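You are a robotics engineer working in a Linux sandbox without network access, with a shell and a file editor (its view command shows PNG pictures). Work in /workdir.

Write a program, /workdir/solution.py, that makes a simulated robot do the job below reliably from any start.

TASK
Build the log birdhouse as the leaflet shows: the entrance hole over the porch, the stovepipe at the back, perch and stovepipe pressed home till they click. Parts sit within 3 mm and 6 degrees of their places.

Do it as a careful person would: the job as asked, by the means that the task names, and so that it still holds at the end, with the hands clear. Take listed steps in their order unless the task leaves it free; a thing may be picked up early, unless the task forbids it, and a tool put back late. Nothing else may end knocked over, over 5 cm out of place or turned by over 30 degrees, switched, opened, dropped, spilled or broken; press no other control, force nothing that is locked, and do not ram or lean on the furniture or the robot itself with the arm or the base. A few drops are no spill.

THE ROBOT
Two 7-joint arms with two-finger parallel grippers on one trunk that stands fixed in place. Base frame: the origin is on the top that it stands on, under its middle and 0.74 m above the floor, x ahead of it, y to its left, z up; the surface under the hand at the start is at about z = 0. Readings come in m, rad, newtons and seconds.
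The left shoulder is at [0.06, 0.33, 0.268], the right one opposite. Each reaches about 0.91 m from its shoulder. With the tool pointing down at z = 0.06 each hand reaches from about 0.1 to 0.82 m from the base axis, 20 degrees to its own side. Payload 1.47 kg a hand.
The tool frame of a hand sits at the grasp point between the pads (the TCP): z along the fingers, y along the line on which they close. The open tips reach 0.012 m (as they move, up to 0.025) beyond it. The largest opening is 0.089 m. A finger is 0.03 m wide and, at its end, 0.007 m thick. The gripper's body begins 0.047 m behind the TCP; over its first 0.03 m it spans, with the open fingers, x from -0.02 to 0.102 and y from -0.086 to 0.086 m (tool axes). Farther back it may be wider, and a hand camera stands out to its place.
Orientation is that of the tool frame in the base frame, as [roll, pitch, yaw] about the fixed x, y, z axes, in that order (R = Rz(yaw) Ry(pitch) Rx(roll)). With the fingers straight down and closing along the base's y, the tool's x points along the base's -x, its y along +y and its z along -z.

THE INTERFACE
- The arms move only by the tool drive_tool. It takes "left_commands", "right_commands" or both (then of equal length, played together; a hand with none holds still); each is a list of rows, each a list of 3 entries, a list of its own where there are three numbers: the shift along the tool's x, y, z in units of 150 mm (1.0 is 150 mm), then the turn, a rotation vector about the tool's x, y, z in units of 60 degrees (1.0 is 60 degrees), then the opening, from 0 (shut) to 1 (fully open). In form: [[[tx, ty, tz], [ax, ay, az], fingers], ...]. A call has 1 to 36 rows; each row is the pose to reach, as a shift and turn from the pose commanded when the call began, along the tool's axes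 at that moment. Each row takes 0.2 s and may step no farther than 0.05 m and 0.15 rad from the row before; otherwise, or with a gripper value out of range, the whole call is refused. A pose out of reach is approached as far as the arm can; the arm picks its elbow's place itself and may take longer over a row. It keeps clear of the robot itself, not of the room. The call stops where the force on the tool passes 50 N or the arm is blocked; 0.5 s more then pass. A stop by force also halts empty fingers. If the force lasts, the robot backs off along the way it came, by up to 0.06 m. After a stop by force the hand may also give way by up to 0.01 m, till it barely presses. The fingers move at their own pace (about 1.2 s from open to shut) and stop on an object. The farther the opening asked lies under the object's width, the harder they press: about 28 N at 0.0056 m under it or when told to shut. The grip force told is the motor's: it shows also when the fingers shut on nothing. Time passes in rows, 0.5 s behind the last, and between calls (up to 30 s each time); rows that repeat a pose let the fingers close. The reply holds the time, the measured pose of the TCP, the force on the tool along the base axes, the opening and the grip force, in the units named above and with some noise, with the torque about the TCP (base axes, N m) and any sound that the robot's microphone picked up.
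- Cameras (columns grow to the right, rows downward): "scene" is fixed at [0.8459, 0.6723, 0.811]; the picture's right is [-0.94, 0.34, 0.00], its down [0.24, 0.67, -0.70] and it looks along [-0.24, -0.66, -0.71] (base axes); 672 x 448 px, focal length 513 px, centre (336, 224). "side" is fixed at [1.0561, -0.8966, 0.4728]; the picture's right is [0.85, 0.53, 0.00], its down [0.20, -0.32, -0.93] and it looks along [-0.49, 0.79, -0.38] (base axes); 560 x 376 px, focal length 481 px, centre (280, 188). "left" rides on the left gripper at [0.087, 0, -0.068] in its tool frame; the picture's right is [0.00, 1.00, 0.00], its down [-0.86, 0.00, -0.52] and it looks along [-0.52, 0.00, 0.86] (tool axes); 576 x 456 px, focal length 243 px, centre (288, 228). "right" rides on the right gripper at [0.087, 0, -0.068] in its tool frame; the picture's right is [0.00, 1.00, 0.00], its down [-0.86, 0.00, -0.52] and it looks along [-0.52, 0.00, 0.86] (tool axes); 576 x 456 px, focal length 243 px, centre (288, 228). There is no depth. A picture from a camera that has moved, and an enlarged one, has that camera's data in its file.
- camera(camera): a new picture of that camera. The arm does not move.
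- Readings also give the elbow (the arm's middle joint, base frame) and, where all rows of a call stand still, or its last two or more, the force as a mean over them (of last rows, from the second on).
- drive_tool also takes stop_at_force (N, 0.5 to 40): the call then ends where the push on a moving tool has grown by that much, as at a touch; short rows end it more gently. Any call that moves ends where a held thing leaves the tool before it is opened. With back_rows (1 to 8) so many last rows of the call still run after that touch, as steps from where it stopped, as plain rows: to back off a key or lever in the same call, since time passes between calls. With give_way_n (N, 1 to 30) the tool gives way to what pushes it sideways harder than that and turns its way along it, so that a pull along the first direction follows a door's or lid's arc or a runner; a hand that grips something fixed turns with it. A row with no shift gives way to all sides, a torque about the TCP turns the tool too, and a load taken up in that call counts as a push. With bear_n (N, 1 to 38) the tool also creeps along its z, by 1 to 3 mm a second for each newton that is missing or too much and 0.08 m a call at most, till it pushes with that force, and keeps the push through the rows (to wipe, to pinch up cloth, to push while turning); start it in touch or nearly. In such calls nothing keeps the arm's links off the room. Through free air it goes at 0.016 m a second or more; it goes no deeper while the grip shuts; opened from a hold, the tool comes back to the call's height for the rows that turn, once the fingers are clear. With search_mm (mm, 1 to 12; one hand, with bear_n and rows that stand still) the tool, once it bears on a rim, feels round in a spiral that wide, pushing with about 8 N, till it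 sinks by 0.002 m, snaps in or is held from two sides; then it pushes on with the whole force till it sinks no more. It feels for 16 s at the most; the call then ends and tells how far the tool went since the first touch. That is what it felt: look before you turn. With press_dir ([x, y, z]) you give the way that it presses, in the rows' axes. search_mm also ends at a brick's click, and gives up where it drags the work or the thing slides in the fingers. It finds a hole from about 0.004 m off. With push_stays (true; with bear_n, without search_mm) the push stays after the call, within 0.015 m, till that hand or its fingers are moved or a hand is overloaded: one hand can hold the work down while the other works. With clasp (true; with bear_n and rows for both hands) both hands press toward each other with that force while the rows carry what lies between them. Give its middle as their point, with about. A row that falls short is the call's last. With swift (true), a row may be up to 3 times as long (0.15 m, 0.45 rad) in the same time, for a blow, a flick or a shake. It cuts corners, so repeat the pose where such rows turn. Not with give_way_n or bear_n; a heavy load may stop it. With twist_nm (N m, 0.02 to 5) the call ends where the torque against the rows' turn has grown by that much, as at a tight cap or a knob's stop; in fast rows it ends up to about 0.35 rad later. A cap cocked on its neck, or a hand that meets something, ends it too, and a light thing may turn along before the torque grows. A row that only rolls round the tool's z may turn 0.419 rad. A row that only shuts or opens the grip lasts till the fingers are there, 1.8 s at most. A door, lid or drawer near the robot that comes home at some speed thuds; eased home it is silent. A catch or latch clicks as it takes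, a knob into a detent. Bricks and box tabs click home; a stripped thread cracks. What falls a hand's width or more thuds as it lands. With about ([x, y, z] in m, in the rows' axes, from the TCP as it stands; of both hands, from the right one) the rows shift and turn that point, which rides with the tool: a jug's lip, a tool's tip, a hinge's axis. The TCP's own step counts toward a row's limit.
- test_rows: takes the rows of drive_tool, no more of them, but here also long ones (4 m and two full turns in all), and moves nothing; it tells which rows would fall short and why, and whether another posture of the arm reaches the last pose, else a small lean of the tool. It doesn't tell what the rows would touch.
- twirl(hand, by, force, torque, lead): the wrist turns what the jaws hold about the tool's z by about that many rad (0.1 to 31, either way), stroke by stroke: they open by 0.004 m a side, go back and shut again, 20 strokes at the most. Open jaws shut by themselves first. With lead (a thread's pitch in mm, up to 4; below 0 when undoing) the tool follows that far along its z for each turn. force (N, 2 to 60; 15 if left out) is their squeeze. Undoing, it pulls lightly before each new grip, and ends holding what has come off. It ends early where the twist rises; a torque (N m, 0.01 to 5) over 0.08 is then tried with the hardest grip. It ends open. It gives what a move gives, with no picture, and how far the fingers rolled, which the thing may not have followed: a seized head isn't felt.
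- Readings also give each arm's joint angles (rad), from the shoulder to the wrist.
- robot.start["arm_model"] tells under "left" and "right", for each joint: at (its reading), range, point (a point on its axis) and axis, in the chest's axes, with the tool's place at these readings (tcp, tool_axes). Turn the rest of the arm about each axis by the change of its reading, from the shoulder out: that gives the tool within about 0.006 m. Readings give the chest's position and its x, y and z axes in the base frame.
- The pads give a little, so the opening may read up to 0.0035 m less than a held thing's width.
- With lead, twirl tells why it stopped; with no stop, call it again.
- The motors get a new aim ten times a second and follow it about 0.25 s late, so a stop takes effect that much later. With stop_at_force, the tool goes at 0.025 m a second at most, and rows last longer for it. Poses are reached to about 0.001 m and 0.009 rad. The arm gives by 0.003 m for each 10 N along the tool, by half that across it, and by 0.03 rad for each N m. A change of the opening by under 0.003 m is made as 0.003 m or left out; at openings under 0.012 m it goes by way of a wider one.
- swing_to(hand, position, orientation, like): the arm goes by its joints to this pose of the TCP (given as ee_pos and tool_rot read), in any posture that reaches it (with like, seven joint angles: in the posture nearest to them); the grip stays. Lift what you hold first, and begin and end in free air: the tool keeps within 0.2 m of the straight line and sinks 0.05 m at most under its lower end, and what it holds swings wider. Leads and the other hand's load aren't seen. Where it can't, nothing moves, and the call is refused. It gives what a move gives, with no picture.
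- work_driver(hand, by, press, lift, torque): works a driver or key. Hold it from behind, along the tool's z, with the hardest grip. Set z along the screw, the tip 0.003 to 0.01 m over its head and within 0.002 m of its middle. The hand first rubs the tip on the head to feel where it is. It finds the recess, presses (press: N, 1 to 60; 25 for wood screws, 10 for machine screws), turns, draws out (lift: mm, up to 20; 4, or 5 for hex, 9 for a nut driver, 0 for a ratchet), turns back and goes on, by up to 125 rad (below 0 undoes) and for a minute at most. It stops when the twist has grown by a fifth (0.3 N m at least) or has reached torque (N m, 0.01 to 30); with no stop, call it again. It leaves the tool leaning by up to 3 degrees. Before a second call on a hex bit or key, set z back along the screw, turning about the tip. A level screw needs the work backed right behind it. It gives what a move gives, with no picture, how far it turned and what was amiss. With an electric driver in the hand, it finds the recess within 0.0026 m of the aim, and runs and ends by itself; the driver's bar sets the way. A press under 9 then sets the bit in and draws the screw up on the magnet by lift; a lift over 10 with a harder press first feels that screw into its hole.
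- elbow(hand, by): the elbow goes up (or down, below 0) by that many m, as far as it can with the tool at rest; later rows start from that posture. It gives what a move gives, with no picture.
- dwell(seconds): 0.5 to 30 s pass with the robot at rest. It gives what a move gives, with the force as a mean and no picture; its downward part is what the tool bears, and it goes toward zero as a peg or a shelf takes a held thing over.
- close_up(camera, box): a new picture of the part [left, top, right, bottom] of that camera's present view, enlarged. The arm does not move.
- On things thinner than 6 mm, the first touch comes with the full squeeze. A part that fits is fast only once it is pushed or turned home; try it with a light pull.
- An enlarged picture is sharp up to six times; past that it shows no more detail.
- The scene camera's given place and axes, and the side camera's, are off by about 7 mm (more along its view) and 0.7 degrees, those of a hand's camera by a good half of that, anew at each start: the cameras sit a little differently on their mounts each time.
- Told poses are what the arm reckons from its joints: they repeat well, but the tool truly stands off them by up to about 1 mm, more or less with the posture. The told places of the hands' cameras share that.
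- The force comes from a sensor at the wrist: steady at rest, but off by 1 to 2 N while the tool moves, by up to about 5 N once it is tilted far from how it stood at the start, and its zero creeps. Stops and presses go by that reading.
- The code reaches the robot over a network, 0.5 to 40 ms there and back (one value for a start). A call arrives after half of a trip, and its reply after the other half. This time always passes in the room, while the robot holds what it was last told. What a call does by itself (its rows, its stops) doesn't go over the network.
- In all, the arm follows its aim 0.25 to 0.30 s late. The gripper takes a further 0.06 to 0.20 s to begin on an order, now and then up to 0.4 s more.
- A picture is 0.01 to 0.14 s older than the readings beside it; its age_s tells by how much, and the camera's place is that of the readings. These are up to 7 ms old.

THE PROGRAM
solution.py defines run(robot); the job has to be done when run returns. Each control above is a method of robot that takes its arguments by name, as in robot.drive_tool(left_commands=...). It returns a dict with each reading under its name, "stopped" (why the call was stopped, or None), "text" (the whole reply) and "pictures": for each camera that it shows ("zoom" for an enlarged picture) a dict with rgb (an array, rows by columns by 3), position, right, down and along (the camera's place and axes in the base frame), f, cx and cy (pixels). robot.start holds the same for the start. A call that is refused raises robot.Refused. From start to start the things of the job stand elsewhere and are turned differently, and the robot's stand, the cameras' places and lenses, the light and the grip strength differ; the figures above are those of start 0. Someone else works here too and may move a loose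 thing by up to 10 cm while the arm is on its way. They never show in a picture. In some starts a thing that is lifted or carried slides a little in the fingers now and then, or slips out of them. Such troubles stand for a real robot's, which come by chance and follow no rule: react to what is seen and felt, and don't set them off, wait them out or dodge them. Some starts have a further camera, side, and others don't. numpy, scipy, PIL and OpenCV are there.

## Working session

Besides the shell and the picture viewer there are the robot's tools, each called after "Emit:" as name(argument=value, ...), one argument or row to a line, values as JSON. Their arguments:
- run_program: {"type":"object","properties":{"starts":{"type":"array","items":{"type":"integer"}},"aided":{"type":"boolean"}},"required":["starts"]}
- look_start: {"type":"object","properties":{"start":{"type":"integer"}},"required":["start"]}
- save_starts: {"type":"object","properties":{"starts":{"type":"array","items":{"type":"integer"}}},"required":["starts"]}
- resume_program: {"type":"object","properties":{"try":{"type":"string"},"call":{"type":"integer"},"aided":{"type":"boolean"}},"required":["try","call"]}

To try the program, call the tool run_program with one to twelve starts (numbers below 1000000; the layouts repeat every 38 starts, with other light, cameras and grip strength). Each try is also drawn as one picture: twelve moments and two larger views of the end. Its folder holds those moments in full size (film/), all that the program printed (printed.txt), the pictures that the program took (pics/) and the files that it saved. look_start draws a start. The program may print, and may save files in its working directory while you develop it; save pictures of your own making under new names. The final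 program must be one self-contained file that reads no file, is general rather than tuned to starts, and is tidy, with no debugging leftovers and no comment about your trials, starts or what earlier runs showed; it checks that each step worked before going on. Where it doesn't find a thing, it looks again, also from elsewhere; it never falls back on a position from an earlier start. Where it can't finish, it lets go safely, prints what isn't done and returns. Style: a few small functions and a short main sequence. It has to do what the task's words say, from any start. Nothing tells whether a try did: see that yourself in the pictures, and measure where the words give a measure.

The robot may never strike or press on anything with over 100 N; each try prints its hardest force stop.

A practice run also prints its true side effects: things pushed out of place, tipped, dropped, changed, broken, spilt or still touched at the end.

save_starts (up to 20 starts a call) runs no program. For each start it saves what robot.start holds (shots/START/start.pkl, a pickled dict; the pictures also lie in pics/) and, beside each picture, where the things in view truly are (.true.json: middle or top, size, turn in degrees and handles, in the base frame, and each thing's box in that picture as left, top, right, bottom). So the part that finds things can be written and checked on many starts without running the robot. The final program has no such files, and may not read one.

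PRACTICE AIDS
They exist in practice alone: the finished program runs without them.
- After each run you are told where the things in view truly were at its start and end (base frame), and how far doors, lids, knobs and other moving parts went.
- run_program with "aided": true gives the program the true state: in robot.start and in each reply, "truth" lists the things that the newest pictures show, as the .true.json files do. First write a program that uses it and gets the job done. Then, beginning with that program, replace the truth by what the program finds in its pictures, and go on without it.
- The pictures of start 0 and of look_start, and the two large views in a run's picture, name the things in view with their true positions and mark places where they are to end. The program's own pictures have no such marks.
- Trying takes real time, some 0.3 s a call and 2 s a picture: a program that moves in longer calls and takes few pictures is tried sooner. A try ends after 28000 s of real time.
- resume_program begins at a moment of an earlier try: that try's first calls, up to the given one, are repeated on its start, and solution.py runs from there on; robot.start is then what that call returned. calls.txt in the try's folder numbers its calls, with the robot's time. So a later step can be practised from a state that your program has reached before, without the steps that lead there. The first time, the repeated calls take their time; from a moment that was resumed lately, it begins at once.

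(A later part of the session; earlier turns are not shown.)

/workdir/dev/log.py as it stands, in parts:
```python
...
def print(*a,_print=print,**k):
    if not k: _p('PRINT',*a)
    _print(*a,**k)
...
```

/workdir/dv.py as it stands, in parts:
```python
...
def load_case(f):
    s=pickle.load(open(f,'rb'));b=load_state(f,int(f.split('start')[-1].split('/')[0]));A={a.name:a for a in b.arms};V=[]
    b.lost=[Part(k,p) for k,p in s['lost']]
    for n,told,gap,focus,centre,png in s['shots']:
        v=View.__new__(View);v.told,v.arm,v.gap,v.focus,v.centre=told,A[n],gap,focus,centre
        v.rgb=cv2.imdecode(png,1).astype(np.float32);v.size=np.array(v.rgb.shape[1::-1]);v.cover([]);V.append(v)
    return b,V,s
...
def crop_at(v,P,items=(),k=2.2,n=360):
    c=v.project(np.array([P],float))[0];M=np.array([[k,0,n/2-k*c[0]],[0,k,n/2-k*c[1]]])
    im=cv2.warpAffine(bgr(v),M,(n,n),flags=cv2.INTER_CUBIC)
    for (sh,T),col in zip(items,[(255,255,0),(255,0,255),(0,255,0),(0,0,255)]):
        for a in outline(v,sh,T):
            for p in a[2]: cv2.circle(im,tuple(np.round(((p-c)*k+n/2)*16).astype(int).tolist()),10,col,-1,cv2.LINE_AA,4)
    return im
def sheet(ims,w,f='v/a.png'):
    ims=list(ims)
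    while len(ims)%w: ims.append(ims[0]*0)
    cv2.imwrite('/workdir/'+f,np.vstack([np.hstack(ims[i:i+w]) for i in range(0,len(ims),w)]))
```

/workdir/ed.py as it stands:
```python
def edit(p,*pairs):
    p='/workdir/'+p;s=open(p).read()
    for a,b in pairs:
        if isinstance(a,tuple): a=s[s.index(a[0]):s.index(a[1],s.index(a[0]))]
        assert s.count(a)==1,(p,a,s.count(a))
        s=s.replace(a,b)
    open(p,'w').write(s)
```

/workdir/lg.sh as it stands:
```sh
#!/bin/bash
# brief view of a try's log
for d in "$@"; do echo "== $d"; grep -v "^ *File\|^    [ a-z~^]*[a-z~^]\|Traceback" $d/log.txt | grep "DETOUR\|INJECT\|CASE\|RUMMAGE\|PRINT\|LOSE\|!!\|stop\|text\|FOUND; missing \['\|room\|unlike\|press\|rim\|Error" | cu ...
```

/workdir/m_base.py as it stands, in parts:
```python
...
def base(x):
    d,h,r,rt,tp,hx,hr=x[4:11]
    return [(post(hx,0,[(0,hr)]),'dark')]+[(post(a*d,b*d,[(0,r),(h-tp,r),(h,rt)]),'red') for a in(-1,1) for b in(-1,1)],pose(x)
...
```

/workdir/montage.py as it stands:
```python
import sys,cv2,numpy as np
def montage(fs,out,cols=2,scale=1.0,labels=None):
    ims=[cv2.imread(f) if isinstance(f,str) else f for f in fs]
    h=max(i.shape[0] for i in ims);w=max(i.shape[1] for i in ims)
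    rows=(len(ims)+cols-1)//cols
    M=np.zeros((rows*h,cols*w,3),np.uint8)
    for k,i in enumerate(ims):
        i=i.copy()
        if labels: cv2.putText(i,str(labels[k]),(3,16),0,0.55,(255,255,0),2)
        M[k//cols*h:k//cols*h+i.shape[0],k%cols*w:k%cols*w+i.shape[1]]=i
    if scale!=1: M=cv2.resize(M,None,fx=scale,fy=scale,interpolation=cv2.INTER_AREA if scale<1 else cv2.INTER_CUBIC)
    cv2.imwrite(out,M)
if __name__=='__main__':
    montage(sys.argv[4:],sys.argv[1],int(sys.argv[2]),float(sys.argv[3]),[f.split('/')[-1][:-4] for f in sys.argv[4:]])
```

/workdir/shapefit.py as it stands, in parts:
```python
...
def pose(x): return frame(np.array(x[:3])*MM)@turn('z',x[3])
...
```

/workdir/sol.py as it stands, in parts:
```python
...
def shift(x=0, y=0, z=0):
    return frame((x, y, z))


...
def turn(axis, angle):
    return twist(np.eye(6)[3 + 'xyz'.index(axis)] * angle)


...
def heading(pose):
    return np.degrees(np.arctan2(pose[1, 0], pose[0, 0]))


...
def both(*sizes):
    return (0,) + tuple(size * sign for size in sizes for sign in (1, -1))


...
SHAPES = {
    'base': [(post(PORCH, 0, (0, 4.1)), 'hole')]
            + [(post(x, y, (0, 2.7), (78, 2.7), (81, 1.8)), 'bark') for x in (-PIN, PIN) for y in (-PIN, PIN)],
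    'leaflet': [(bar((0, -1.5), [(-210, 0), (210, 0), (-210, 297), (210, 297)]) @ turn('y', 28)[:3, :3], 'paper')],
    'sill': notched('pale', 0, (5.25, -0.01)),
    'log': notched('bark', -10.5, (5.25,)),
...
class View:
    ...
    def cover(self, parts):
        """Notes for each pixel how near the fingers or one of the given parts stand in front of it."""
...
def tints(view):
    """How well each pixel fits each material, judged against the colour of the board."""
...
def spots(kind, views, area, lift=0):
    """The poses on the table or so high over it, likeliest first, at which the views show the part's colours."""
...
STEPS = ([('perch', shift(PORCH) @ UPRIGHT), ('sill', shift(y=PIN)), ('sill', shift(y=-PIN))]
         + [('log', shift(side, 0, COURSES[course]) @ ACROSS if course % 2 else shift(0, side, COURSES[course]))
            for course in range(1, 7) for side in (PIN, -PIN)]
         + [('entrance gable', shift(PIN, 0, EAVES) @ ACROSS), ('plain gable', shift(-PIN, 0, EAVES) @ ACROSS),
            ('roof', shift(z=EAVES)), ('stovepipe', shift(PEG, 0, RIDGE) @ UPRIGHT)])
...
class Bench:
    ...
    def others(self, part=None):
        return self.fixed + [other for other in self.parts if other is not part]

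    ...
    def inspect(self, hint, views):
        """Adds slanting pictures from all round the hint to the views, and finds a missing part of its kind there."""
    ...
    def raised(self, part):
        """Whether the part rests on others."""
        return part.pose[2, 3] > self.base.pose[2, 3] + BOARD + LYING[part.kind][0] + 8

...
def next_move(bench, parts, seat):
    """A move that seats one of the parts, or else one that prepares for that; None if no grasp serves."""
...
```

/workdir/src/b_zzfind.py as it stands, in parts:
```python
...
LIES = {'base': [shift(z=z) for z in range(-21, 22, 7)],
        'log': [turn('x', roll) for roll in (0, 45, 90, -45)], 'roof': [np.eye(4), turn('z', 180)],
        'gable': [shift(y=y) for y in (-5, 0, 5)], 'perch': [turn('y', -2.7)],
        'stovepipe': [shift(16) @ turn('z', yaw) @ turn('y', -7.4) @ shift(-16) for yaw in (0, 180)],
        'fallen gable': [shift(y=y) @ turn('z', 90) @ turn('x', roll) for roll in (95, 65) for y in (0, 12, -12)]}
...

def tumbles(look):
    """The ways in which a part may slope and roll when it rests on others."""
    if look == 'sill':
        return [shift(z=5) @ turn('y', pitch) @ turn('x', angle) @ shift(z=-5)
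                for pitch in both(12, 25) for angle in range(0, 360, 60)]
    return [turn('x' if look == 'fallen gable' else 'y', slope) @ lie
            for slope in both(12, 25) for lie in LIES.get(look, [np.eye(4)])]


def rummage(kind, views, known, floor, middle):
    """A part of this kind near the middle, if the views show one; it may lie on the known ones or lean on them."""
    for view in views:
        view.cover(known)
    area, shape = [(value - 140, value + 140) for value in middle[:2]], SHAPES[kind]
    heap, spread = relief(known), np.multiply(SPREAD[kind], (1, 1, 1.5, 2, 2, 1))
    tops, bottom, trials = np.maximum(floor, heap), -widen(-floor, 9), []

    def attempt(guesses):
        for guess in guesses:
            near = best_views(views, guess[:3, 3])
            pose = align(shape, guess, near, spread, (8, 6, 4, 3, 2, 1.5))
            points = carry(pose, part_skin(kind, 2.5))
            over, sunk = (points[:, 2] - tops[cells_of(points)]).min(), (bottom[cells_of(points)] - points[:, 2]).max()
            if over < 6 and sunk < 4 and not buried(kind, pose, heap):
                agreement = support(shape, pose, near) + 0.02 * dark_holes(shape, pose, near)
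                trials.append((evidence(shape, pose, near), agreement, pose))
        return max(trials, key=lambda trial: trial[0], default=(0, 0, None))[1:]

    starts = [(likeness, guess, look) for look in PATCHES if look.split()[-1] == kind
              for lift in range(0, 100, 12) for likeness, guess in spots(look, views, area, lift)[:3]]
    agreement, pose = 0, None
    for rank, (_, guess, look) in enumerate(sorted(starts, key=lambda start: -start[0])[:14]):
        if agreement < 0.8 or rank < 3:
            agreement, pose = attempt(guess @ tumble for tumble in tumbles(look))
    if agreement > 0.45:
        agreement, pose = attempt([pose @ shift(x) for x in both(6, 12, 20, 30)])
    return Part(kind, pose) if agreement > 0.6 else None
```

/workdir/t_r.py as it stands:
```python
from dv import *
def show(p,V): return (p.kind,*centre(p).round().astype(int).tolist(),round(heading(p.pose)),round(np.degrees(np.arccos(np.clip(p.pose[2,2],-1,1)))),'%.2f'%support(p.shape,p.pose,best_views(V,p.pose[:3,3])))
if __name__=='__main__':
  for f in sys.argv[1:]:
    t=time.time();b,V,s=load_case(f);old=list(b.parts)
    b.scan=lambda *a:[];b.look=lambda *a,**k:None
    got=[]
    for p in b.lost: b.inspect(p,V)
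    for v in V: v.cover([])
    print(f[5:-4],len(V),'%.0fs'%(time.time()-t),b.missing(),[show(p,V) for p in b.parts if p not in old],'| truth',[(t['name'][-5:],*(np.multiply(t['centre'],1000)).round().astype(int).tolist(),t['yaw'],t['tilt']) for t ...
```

```bash
cd /workdir; W=230 N=120 ./lg.sh runs/046_start{47,48,50,51} | grep -v "press\|rim\|heard\|stop:\|PRINT.*injected\|LOSE\|RUMMAGE.*array" | sed 's/ open .*//'
```

```text
== runs/046_start47
  87  150s PRINT perch: the left arm was stopped (stopped in row 4 (left hand): the held thing left the tool; the commanded pose is now the measured one)
  96  166s PRINT perch: the perch is not in its place
 112  187s CASE 96 views 4 truth [] found [('perch', 549, -136, 26, -88, 13)]
 128  218s INJECT perch [552.8 -85.7 122.7] f 0.00
 143  238s CASE 130 views 4 truth [] found [('perch', 534, -196, 17, 101, 3)]
 143  238s DETOUR log right w22 cost 3.2 at [ 561.1 -249.    19.7] to [470.  120.   19.8] tilt 0/0 G [-10.    0.   16.9]
 165  285s DETOUR perch right w80 cost 6.8 at [ 539.6 -226.9   15.8] to [ 560.  -240.    15.8] tilt 3/3 G [30.6 -0.  12.2]
 238  404s CASE 227 views 2 truth [(' sill log', 695, 52, 14, 90.0, 0)] found [('sill', 695, 53, 14, 90, 0)]
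 257  446s INJECT sill [598.7 -35.2 108. ] f 0.12
 271  465s CASE 259 views 4 truth [(' sill log', 636, -47, 14, 78.0, 180)] found [('sill', 636, -46, 14, 78, 176)]
 271  465s DETOUR-PASS sill right w22 cost 1.5 at [636.6 -46.   19.4] to [630.   0. 220.] tilt 20/82 G [-31.8  -0.  -21.4]
 280  504s  fetched the right arm was stopped (stopped in row 6 (right hand): the held thing left the tool; the commanded pose is now the measured one) gap 0.0 q3 -0.14
 280  504s PRINT sill: the right arm was stopped (stopped in row 6 (right hand): the held thing left the tool; the commanded pose is now the measured one)
 296  525s CASE 282 views 4 truth [(' sill log', 635, -49, 14, 78.0, 180)] found [('sill', 635, -48, 14, 78, 178)]
 296  525s DETOUR-PASS sill right w22 cost 3.2 at [635.4 -47.8  19.3] to [630.   0. 220.] tilt 40/77 G [-40.   -0.  -21.1]
 347  616s PRINT sill: the sill is not where it was
 371  648s DETOUR sill right w22 cost 8.9 at [695.4  53.2   9. ] to [650. -60.   9.] tilt 12/12 G [-28.6   0.   27.4]
 413  710s INJECT sill [596.4 -71.  108. ] f 0.19
 427  728s CASE 415 views 4 truth [(' sill log', 621, -72, 14, 84.0, 0)] found [('sill', 621, -71, 14, 84, 0)]
 427  728s DETOUR sill right w22 cost 6.9 at [621.3 -70.8   8.9] to [ 560. -240.    9.] tilt 0/0 G [55.   0.  26.9]
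 474  817s PRINT sill: the sill is not in the fingers
 548  919s INJECT log [ 459.9 -123.2  124.1] f 0.43
 562  936s CASE 550 views 4 truth [('tched log', 457, -135, 34, 51.0, 16)] found [('log', 457, -134, 33, 51, 18)]
 615 1017s PRINT log: the log is not where it was
 654 1078s INJECT log [481.2 -99.9 122.1] f 0.69
 668 1096s CASE 656 views 4 truth [('tched log', 461, -145, 46, -59.0, 137)] found [('log', 461, -144, 44, 121, 41)]
 709 1165s INJECT log [463.7 -54.6 122.7] f 0.83
 723 1182s CASE 711 views 4 truth [('tched log', 465, -67, 70, 174.0, 0)] found [('log', 465, -66, 68, 174, 3)]
 834 1342s PRINT log: the log is not where it was
 947 1491s INJECT gable [417.5 119.8 118.7] f 0.17
 961 1507s CASE 949 views 4 truth [('ain gable', 418, 137, 49, 165.0, 0)] found [('gable', 418, 138, 48, 165, 0)]
 994 1578s PRINT plain gable: the gable did not go all the way down
1014 1610s CASE 1001 views 4 truth [('ain gable', 476, 99, 49, -180.0, 0)] found [('gable', 476, 100, 48, 0, 0)]
1079 1714s PRINT stovepipe: the left arm was stopped (stopped in row 1 (left hand): the held thing left the tool; the commanded pose is now the measured one)
1094 1732s CASE 1081 views 4 truth [] found [('stovepipe', 631, 354, 18, -58, 7)]
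1125 1784s PRINT END real 2911 leant 0
== runs/046_start48
  99  169s DETOUR sill left w22 cost 5.5 at [634.2 -49.8   8.9] to [560. 230.   9.] tilt 0/0 G [35.   0.  26.9]
 145  237s DETOUR sill left w22 cost 8.5 at [685.9 -49.7   9. ] to [540. 220.   9.] tilt 12/12 G [48.6  0.  28.7]
 260  401s INJECT log [464.1 -39.6 124.9] f 0.78
 274  417s CASE 262 views 4 truth [('tched log', 454, -35, 53, 16.0, 180)] found [('log', 455, -35, 52, 16, 2)]
 322  494s INJECT log [ 473.3 -123.3  122.9] f 0.72
 336  509s CASE 324 views 4 truth [('tched log', 488, -188, 20, 16.0, 138)] found [('log', 489, -189, 19, 16, 42)]
 430  648s INJECT log [ 411.3 -236.   118.5] f 0.37
 444  664s CASE 432 views 4 truth [('tched log', 407, -246, 20, -154.0, 0)] found [('log', 408, -246, 20, 26, 0)]
 533  793s INJECT log [ 463.1 -166.2  118.5] f 0.64
 547  811s CASE 535 views 4 truth [('tched log', 469, -182, 20, -25.0, 0)] found [('log', 470, -182, 20, 155, 0)]
 612  914s INJECT log [ 540.2 -218.3  118.3] f 0.65
 626  931s CASE 614 views 4 truth [('tched log', 554, -249, 20, -155.0, 180)] found [('log', 555, -249, 20, 25, 0)]
 757 1105s INJECT stovepipe [571.  267.1 193.6] f 0.18
 771 1123s CASE 759 views 4 truth [] found [('stovepipe', 581, 277, 18, -37, 7)]
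 802 1173s PRINT END real 1720 leant 0
== runs/046_start50
  86  147s INJECT perch [654.1 330.  103.9] f 0.16
  97  162s CASE 88 views 3 truth [('tched log', 681, -86, 20, 98.0, 0)] found [('perch', 613, 344, 17, -179, 3)]
  97  162s DETOUR perch left w14 cost 7.4 at [644.2 344.3  15.6] to [580.  280.   15.7] tilt 12/12 G [32.8 -0.  20.5]
 168  306s INJECT sill [565.8  75.4 111. ] f 0.31
 186  333s CASE 173 views 3 truth [(' sill log', 643, 77, 14, 90.0, 180), ('tched log', 681, -86, 20, 98.0, 0)] found [('sill', 639, 77, 14, 90, 179)]
 186  333s DETOUR-PASS sill right w22 cost 2.6 at [639.1  77.3  19.3] to [630.   0. 220.] tilt 20/81 G [-31.8  -0.  -21.4]
 236  424s PRINT sill: the sill is not where it was
 468  747s INJECT log [457.6  77.  124.4] f 0.90
 486  770s CASE 470 views 4 truth [('tched log', 457, 62, 75, 4.0, 0)] found [('log', 455, 62, 74, 4, 1)]
 527  829s INJECT log [ 458.1 -127.6  118.5] f 0.54
 541  846s CASE 529 views 4 truth [('tched log', 460, -137, 20, 139.0, 0)] found [('log', 457, -137, 19, 139, 0)]
 613  954s INJECT log [ 534.2 -255.7  118.5] f 0.13
 627  972s CASE 615 views 4 truth [('tched log', 521, -257, 20, 68.0, 180)] found [('log', 518, -256, 19, 68, 0)]
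 678 1052s PRINT log: the log is not where it was
 729 1148s INJECT gable [530.  255.5 124. ] f 0.44
 743 1168s CASE 731 views 4 truth [('nce gable', 534, 264, 49, 3.0, 14)] found [('gable', 531, 264, 47, 3, 15)]
 794 1256s INJECT gable [433.1 124.1 177.5] f 0.53
 808 1272s CASE 796 views 4 truth [('ain gable', 463, 189, 21, 138.0, 101)] found [('gable', 461, 189, 21, 138, 101)]
 808 1272s DETOUR-PASS gable left w78 cost 7.1 at [441.8 168.6  25.9] to [630.   0. 220.] tilt 15/43 G [ 7.5 17.  28.4]
 921 1450s INJECT stovepipe [487.  128.3 195. ] f 0.61
 937 1469s RUMMAGE stovepipe [487.  128.3  30. ] None
 949 1489s CASE 923 views 8 truth [] found [('stovepipe', 487, 164, 17, 99, 7)]
 984 1547s PRINT END real 2230 leant 0
== runs/046_start51
  86  154s INJECT perch [582.3 -25.2 114.5] f 0.77
 100  173s CASE 88 views 4 truth [] found [('perch', 559, 29, 27, 91, 15)]
 154  266s INJECT sill [481.8  -7.  111.1] f 0.85
 168  282s CASE 156 views 4 truth [(' sill log', 513, -19, 26, 22.0, 180)] found [('sill', 513, -21, 25, 22, 178)]
 168  282s DETOUR-PASS sill right w22 cost 0.6 at [512.8 -20.4  30.7] to [630.   0. 220.] tilt 2/90 G [-35.   -0.  -18.9]
 214  366s PRINT sill: the sill is not where it was
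 362  574s INJECT log [ 461.5 -105.1  122.6] f 0.86
 371  582s PRINT log: the log is not in its place
 383  596s CASE 371 views 4 truth [('tched log', 471, -192, 20, -179.0, 42)] found [('log', 472, -194, 20, 1, 41)]
 423  661s INJECT log [ 580.5 -140.3  118.5] f 0.47
 437  680s CASE 425 views 4 truth [('tched log', 586, -154, 20, 4.0, 0)] found [('log', 586, -155, 20, 4, 0)]
 501  785s INJECT log [ 478.9 -135.4  122.7] f 0.64
 515  802s CASE 503 views 4 truth [('tched log', 426, -235, 20, 140.0, 180)] found [('log', 427, -236, 20, 140, 0)]
 630  978s INJECT log [495.  -63.5 122.4] f 0.82
 644  995s RUMMAGE log [495.  -63.5  30. ] None
 683 1085s RUMMAGE log [ 753.3 -286.7   30. ] None
 740 1182s FOUND; missing ['log'] []
 740 1182s CASE 632 views 31 truth [('tched log', 484, -72, 76, 156.0, 45)] found []
 799 1258s PRINT log: the log did not go over the pins
1067 1559s PRINT Stopped: the log could not be put in. Not put in: log, log, entrance gable, plain gable, roof, stovepipe.
1077 1577s PRINT END real 2930 leant 0
```

```bash
cd /workdir; cat > t_h.py <<'EOF'
from dv import *
ims=[]
for f,P in [('046_start51/case0632',(484,-72,76)),('046_start50/case0923',(487,164,17))]:
    b,V,s=load_case('runs/'+f+'.pkl')
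    near=V[:4]
    for v in near: ims.append(crop_at(v,P,[(SHAPES[k],T) for k,T in s['found']],k=2,n=440))
    kind=b.lost[0].kind
    for v in near: v.cover(b.others())
    for v in near:
        im=crop_at(v,P,k=2,n=440);r=v.rgb;v.rgb=np.dstack([tints(v)['bark' if kind=='log' else 'steel']*255,(v.nearest<9e3)*90,0*v.nearest]).astype(np.float32);ims.append(crop_at(v,P,k=2,n=440));v.rgb=r
    area=[(x-140,x+140) for x in b.lost[0].pose[:2,3]]
    for lift in range(0,100,12): print(lift,[('%.2f'%l,*T[:2,3].astype(int).tolist(),round(heading(T))) for l,T in spots(kind,near,area,lift)[:4]])
sheet(ims,4)
EOF
python3 t_h.py
```

```text
0 [('0.57', 485, -74, 155), ('0.55', 431, -70, 175), ('0.54', 469, -92, 125), ('0.47', 431, -86, 80)]
12 [('0.50', 425, -52, 155), ('0.47', 579, -98, 75), ('0.46', 495, -80, 155), ('0.46', 479, -72, 160)]
24 [('0.61', 425, -48, 155), ('0.54', 429, -66, 165), ('0.44', 479, -76, 145), ('0.43', 461, -92, 115)]
36 [('0.58', 441, -56, 160), ('0.54', 491, -70, 165), ('0.46', 447, -28, 95), ('0.44', 469, -98, 120)]
48 [('0.64', 487, -66, 165), ('0.64', 445, -58, 165), ('0.51', 495, -50, 40), ('0.50', 463, -78, 130)]
60 [('0.66', 479, -74, 150), ('0.64', 463, -72, 135), ('0.64', 455, -58, 145), ('0.56', 471, -40, 90)]
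72 [('0.71', 471, -78, 140), ('0.68', 479, -64, 160), ('0.68', 459, -64, 145), ('0.66', 495, -76, 110)]
84 [('0.68', 475, -62, 160), ('0.62', 495, -62, 110), ('0.59', 473, -76, 140), ('0.50', 485, -104, 65)]
96 [('0.61', 507, 29, 65), ('0.61', 465, -68, 145), ('0.56', 473, -54, 165), ('0.55', 503, -60, 110)]
0 [('0.91', 492, 143, 105), ('0.90', 488, 175, -90)]
12 [('0.72', 494, 147, 105), ('0.72', 486, 177, -75)]
24 [('0.43', 498, 149, 105), ('0.43', 490, 181, -75), ('0.35', 470, 163, 0)]
36 [('0.35', 492, 185, -75), ('0.35', 502, 151, 105)]
48 [('0.28', 496, 185, -75), ('0.28', 504, 155, 105)]
60 [('0.28', 504, 167, 105), ('0.27', 496, 197, -75)]
72 [('0.27', 508, 167, 105), ('0.27', 500, 199, -75)]
84 [('0.26', 510, 175, 105), ('0.26', 502, 205, -75)]
96 [('0.25', 512, 179, 105), ('0.25', 506, 201, -75)]
```

View /workdir/v/a.png

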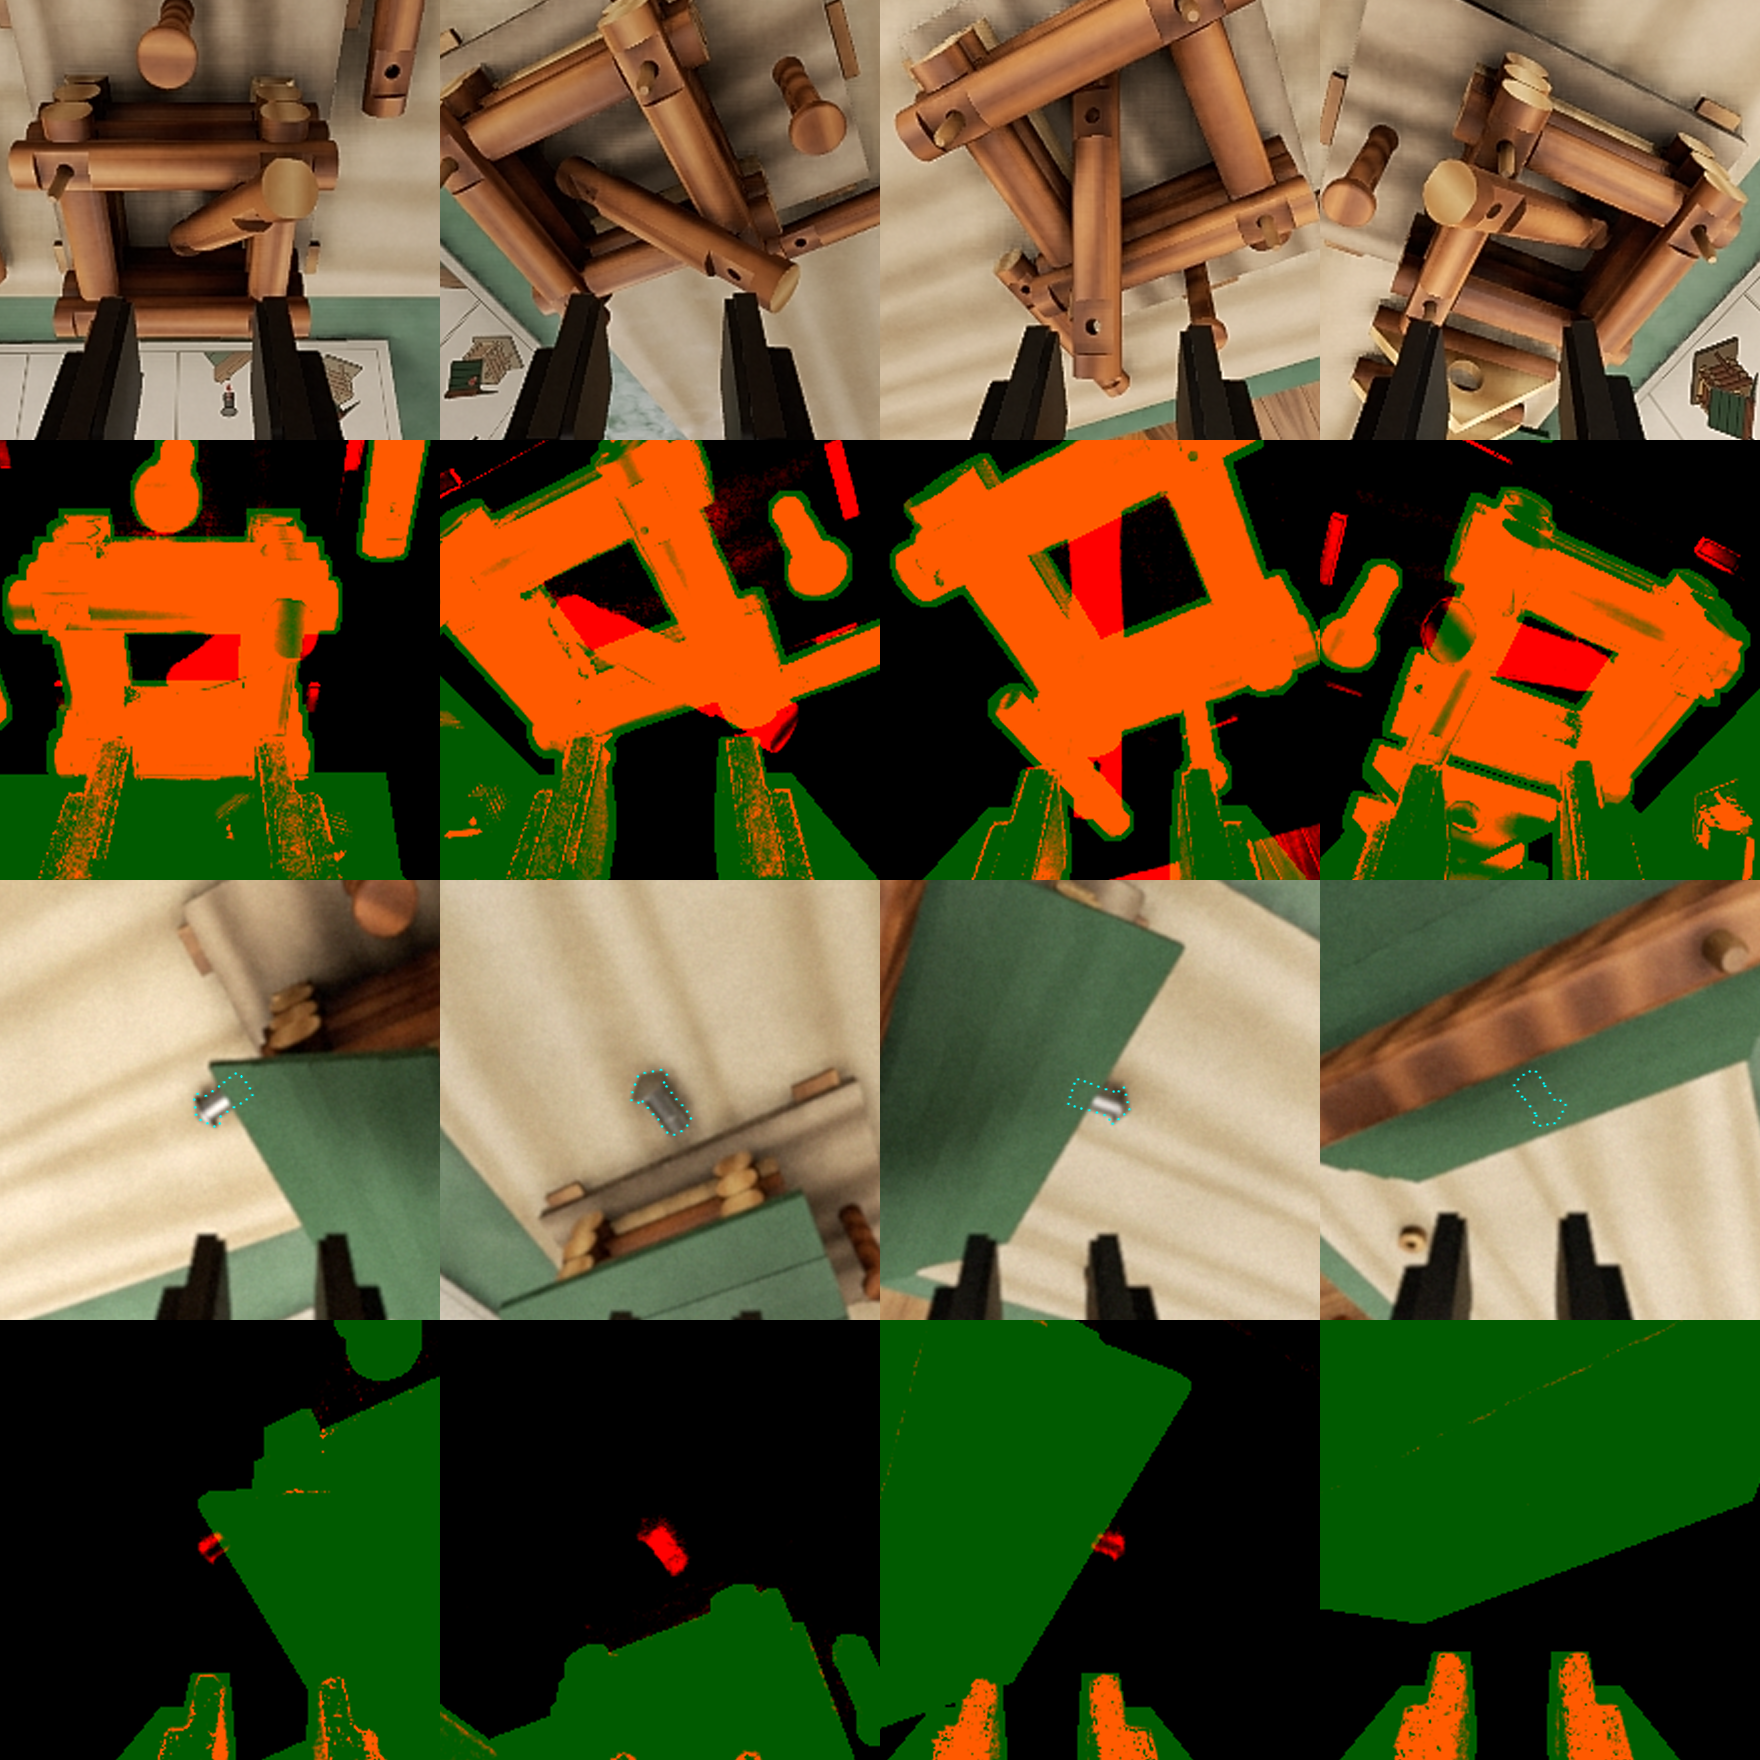

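```bash
cd /workdir; python3 - <<'EOF'
from ed import edit
edit('src/b_zzfind.py',(("def tumbles","def rummage"),'''def tumbles(look):
    """The ways in which a part may slope and roll when it rests on others."""
    slopes = both(12, 25, 38, 52) if look == 'log' else both(12, 25)
    rolls = [shift(z=5) @ turn('x', angle) @ shift(z=-5) for angle in range(0, 360, 60)]
    return [turn('x' if look == 'fallen gable' else 'y', slope) @ lie
            for slope in slopes for lie in (rolls if look == 'sill' else LIES[look])]


'''))
EOF
python3 build.py log drop; cat > t_h.py <<'EOF'
from t_r import *
b,V,s=load_case('runs/046_start51/case0632.pkl');V=V[:4]
b.scan=lambda *a:[];b.look=lambda *a,**k:None;old=list(b.parts);t=time.time()
b.inspect(b.lost[0],V)
new=[p for p in b.parts if p not in old]
print([show(p,V) for p in new],time.time()-t)
if new:
    n=sum(p.placed for p in b.parts);seat=b.base.pose@STEPS[n][1]
    print(b.raised(new[0]))
    m=next_move(b,new,seat);print(m and (m.cost,m.seat is not None,m.arm.name,m.grasp[:3,3],(m.part.pose@m.grasp)[:3,2],m.goal[:3,3]),time.time()-t)
EOF
python3 t_h.py
```

```text
[('log', 484, -74, 76, 156, 44, '0.88')] 15.650159358978271
True
(np.float64(4.727876171293509), True, 'left', array([-20.91,  -2.39,  24.45]), array([ 0.23,  0.03, -0.97]), array([465.5 ,  -3.4 ,  85.87])) 18.951897859573364
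```

```bash
cd /workdir; grep -n "STEP plain" runs/043_start49/log.txt; sed -n '/STEP plain/,/STEP roof/p' runs/043_start49/log.txt | grep -v "refine\|bed" | cut -c1-160; awk '$1>=975 && $1<=1002' runs/046_start47/log.txt | grep -v "refine" | cut -c1-160;  awk '$1>=462 && $1<=482' runs/046_start47/log.txt | grep -v "refine" | cut -c1-160
```

```text
259: 498  724s STEP plain gable
 498  724s STEP plain gable
 498  724s FETCH gable left w10 cost 0.3 at [465.1 144.   19.4] to [416.7 -51.2  97.3] tilt 0/0 G [ 0.   0.  60.8] open 20 real 1315
 504  732s  feel (6,) short 0.0 [-0.  -0.3  0.1] F [-0.2 -0.5  0.3]
 505  733s  feel (4, 1) short 0.0 [-0.  -0.8 -0.7] F [-0.1 -0.2  0.4]
 508  736s  inhand None gap 10.1 sup 0.98 slip [-0.3  0.1 -0.1  0.1  0.1  0.1] vs goal [-194.9   47.6  -66.    -0.1   -0.2   90.1]
 508  736s  fetched None gap 10.1 q3 -0.05
 512  741s  inhand None gap 10.1 sup 0.97 slip [ 0.1 -0.   0.1  0.  -0.2  0.1] vs goal [ 0.2  0.2 89.2  0.  -0.2  0. ]
 514  743s  inhand None gap 10.1 sup 0.93 slip [ 0.1 -0.  -0.1  0.   0.   0. ] vs goal [-0.1 -0.2 21.   0.  -0.2  0. ]
 517  747s  feel (3.5, 1.5) short 0.0 [0.4 0.  0.5] F [-0.4 -0.2 -0.2]
 518  748s  feel (8,) short 0.0 [ 0.4 -0.1 -0.2] F [-0.5 -0.3  0. ]
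 519  750s  feel (4, 1) short 7.5 [ 0.2 -0.7  7.5] F [-0.1  0.1  0.8]
 520  753s  press (1.2,) None [416.9 -52.2 162.8] [-0.6  0.4  4.6]
 521  756s  press (1.8,) None [417.2 -53.1 162.7] [-0.2 -0.1  5.5]
 522  758s  press (2.4,) None [417.2 -53.1 162.6] [-0.5 -0.1  5.4]
 523  761s  press (1.5,) None [417.2 -52.9 162.4] [ 0.  -0.3  5.3]
 524  764s  press (2.1,) None [417.4 -53.  162.4] [-1.8  1.6  6.5]
 525  764s  inhand None gap 10.1 sup 0.88 slip [-0.2 -0.1  0.1 -0.1 -0.1  0. ] vs goal [ 1.4  0.9  4.6  0.1 -0.3  0. ]
 526  767s  press (1.2,) None [417.6 -52.8 162.5] [-2.2  2.5  8.3]
 527  770s  press (1.8,) None [417.4 -52.7 162.5] [ 0.2 -0.1  5.1]
 528  773s  press (2.4,) None [417.6 -52.6 162.5] [0.  0.3 5.3]
 529  776s  press (1.5,) None [417.7 -52.5 162.4] [-1.1  2.   6.4]
 530  778s  press (2.1,) None [417.8 -52.7 162.5] [-1.6  2.   6.6]
 531  778s  inhand None gap 10.1 sup 0.87 slip [ 0.3 -0.   0.1 -0.  -0.2 -0. ] vs goal [ 1.5  0.8  4.2  0.  -0.4 -0. ]
 531  778s PRINT plain gable: the gable did not go all the way down
 535  790s  feel (8,) short 0.0 [-0.2  0.1 -0.1] F [-0.1 -0.3 -0.4]
 536  793s  feel (4, 1) short 2.2 [-0.  -0.1  2.2] F [-0.3 -0.2  0.3]
 538  795s FETCH gable left w10 cost 0.2 at [480.   89.8  19.4] to [416.7 -51.2  97.3] tilt 0/0 G [ 0.   0.  60.8] open 20 real 1749
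 543  800s  feel (6,) short 0.0 [-0.6  0.3 -0.1] F [-0.2 -0.5  0. ]
 544  802s  feel (4, 1) short 0.0 [-0.4 -0.1 -0.2] F [-0.3 -0.4  0.1]
 547  805s  inhand None gap 10.1 sup 0.97 slip [ 0.4 -0.1 -0.2 -0.1 -0.1 -0.1] vs goal [-141.2   63.5  -65.9    0.1    0.2   89.8]
 547  805s  fetched None gap 10.1 q3 0.00
 551  810s  inhand None gap 10.1 sup 0.93 slip [ 0.2  0.   0.  -0.  -0.3  0. ] vs goal [ 0.3  0.  89.1  0.1 -0.4  0.1]
 553  812s  inhand None gap 10.1 sup 0.95 slip [ 0.1  0.  -0.1 -0.   0.   0. ] vs goal [-0.5 -0.7 20.9 -0.2 -0.1  0.1]
 556  816s  feel (3.5, 1.5) short 0.0 [ 0.2 -0.8 -0.2] F [-0.8 -0.5 -0.2]
 557  817s  feel (8,) short 0.0 [ 0.4 -0.2 -0.2] F [-1.5 -0.9 -0.5]
 558  819s  feel (4, 1) short 7.4 [ 0.2 -0.4  7.4] F [-0.9 -0.5  0.2]
 559  822s  press (1.2,) None [417.2 -52.4 163.1] [-1.2 -0.9  3. ]
 560  824s  press (1.8,) None [417.4 -52.6 163. ] [-2.7  0.8  6.5]
 561  827s  press (2.4,) None [417.4 -52.5 162.9] [-1.8 -0.2  4.6]
 562  830s  press (1.5,) None [417.4 -52.3 162.7] [-2.4  0.5  6.2]
 563  833s  press (2.1,) None [417.5 -52.1 162.8] [-2.6  0.7  6.3]
 564  833s  inhand None gap 10.1 sup 0.91 slip [ 0.6 -0.  -2.1  0.  -3.  -0. ] vs goal [ 2.2  0.8  2.1  0.1 -3.3 -0.1]
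 565  836s  press (1.2,) None [417.5 -52.3 162.4] [-2.5  0.6  6.3]
 566  839s  press (1.8,) None [417.6 -52.5 162.4] [-2.8  0.8  6.4]
 567  841s  press (2.4,) None [417.6 -52.5 162.3] [-2.7  0.4  6.5]
 568  844s  press (1.5,) None [417.5 -52.4 162. ] [-2.7  0.1  6.2]
 569  847s  press (2.1,) None [417.6 -52.5 162. ] [-2.4  1.6  6.4]
 572  850s  seat [-0.4 -0.5 -0.  -0.2  1.2  0. ] sup 0.82
 572  850s STEP roof
 975 1542s   bed [-0.  0.] 4 0.00
 975 1542s  inhand None gap 10.0 sup 0.89 slip [-3.3 -0.1 -3.  -0.  -1.3 -0. ] vs goal [-3.7  0.4 69.1  0.1 -1.4 -0.1]
 977 1543s   bed [-0.1  0. ] 5 0.02
 977 1543s  inhand None gap 10.0 sup 0.89 slip [-0.1 -0.  -0.1  0.   0.1 -0. ] vs goal [ 0.9 -0.3 21.7 -0.   0.2 -0.1]
 980 1548s  feel (3.5, 1.5) short 0.0 [ 0.3 -1.5  0.9] F [ 0.4 -1.7 -0.8]
 981 1549s  feel (8,) short 0.0 [ 0.2 -1.5  0.1] F [ 0.5 -1.5 -0.9]
 982 1550s  feel (4, 1) short 9.4 [ 0.3 -1.8  9.2] F [ 0.1 -1.3 -0.8]
 983 1553s  press (1.2,) None [417.6 -46.2 167.3] [-0.5 -2.1  3.1]
 984 1556s  press (1.8,) None [417.7 -48.1 165.3] [-0.9 -2.1  6.9]
 985 1559s  press (2.4,) None [417.7 -47.9 165.2] [-0.9 -2.   6.4]
 986 1562s  press (1.5,) None [417.7 -47.7 165.2] [-0.9 -2.   6.5]
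 987 1564s  press (2.1,) None [417.7 -47.8 165.1] [-1.  -1.9  6.6]
 988 1564s   bed [ 0.2 -0.3] 9 0.03
 988 1564s  inhand None gap 10.0 sup 0.85 slip [ 0.4  0.1 -0.3  0.1 -0.1 -0. ] vs goal [-2.7 -0.9  3.5 -0.1 -0.1 -0.2]
 989 1567s  press (1.2,) None [417.9 -47.4 164.7] [-1.  -2.1  6.5]
 990 1570s  press (1.8,) None [417.9 -47.4 164.7] [-1.  -1.6  6.6]
 991 1573s  press (2.4,) None [417.8 -47.5 164.7] [-1.1 -1.6  6.8]
 992 1576s  press (1.5,) None [417.9 -47.4 164.7] [-1.2 -2.   6.5]
 993 1578s  press (2.1,) None [417.9 -47.4 164.7] [-1.5 -2.1  6.5]
 994 1578s   bed [-0.2 -0.2] 10 0.03
 994 1578s  inhand None gap 10.0 sup 0.86 slip [ 0.2  0.  -0.2  0.   0.   0. ] vs goal [-2.6 -1.   3.2 -0.1  0.1 -0.2]
 994 1578s PRINT plain gable: the gable did not go all the way down
 998 1590s  feel (8,) short 0.0 [-0.3  0.  -0.3] F [ 0.  -0.6 -1.3]
 999 1592s  feel (4, 1) short 5.2 [ 0.2 -0.1  5.2] F [-0.6 -0.4 -0.2]
 999 1592s LOSE gable [480.1  99.8  22.5]
 462  792s   bed [ 1.  -0.2] 94 0.84
 462  792s  inhand None gap 21.9 sup 0.89 slip [-0.   0.1 -0.1  0.4  0.1 -0. ] vs goal [-0.3  0.3 91.4  0.5  0.1 -0.2]
 464  793s   bed [ 0.8 -0.2] 100 0.80
 464  793s  inhand None gap 21.9 sup 0.85 slip [-0.   0.  -0.1  0.3  0.1 -0. ] vs goal [-0.1 -0.1 88.2  0.1  0.1  0.3]
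 467  798s  feel (3.5, 1.5) short 0.0 [ 0.1  0.1 -0. ] F [-0.3  0.3 -0.2]
 468  802s  feel (8,) short 0.0 [ 0.1 -0.1  0.1] F [-0.2  0.   0. ]
 469  803s  feel (4, 1) short 10.6 [ 1.3 -0.2 10.5] F [ 0.2 -0.1  0.9]
 470  806s  press (1.2,) None [465.1 -97.1  55.3] [-1.5 -2.3  6.3]
 471  808s  press (1.8,) None [465.5 -96.9  55.4] [-2.3 -3.2  8.1]
 472  811s  press (2.4,) None [465.5 -96.9  55.4] [-3.  -2.2  9.3]
 473  814s  press (1.5,) None [466.6 -94.8  56.7] [-2.1  0.4  9.4]
 474  817s  press (2.1,) None [465.6 -95.   56.6] [-2.   0.4  9.5]
 474  817s  inhand the sill is not in the fingers gap 0.0 sup 0.85 slip [ 0.  0.  0.  0.  0. -0.] vs goal [-0.1 -0.1 88.2  0.1  0.1  0.3]
 474  817s PRINT sill: the sill is not in the fingers
 477  820s  seat [-0.4  0.1 -0.6 -0.  -0.2  0.2] sup 0.94
 477  820s STEP log
 477  820s FETCH log left w22 cost 2.6 at [470.  120.   19.8] to [512.9 -49.5  31.4] tilt 8/8 G [ 0.  -3.  21.7] open 32 real 1062
```

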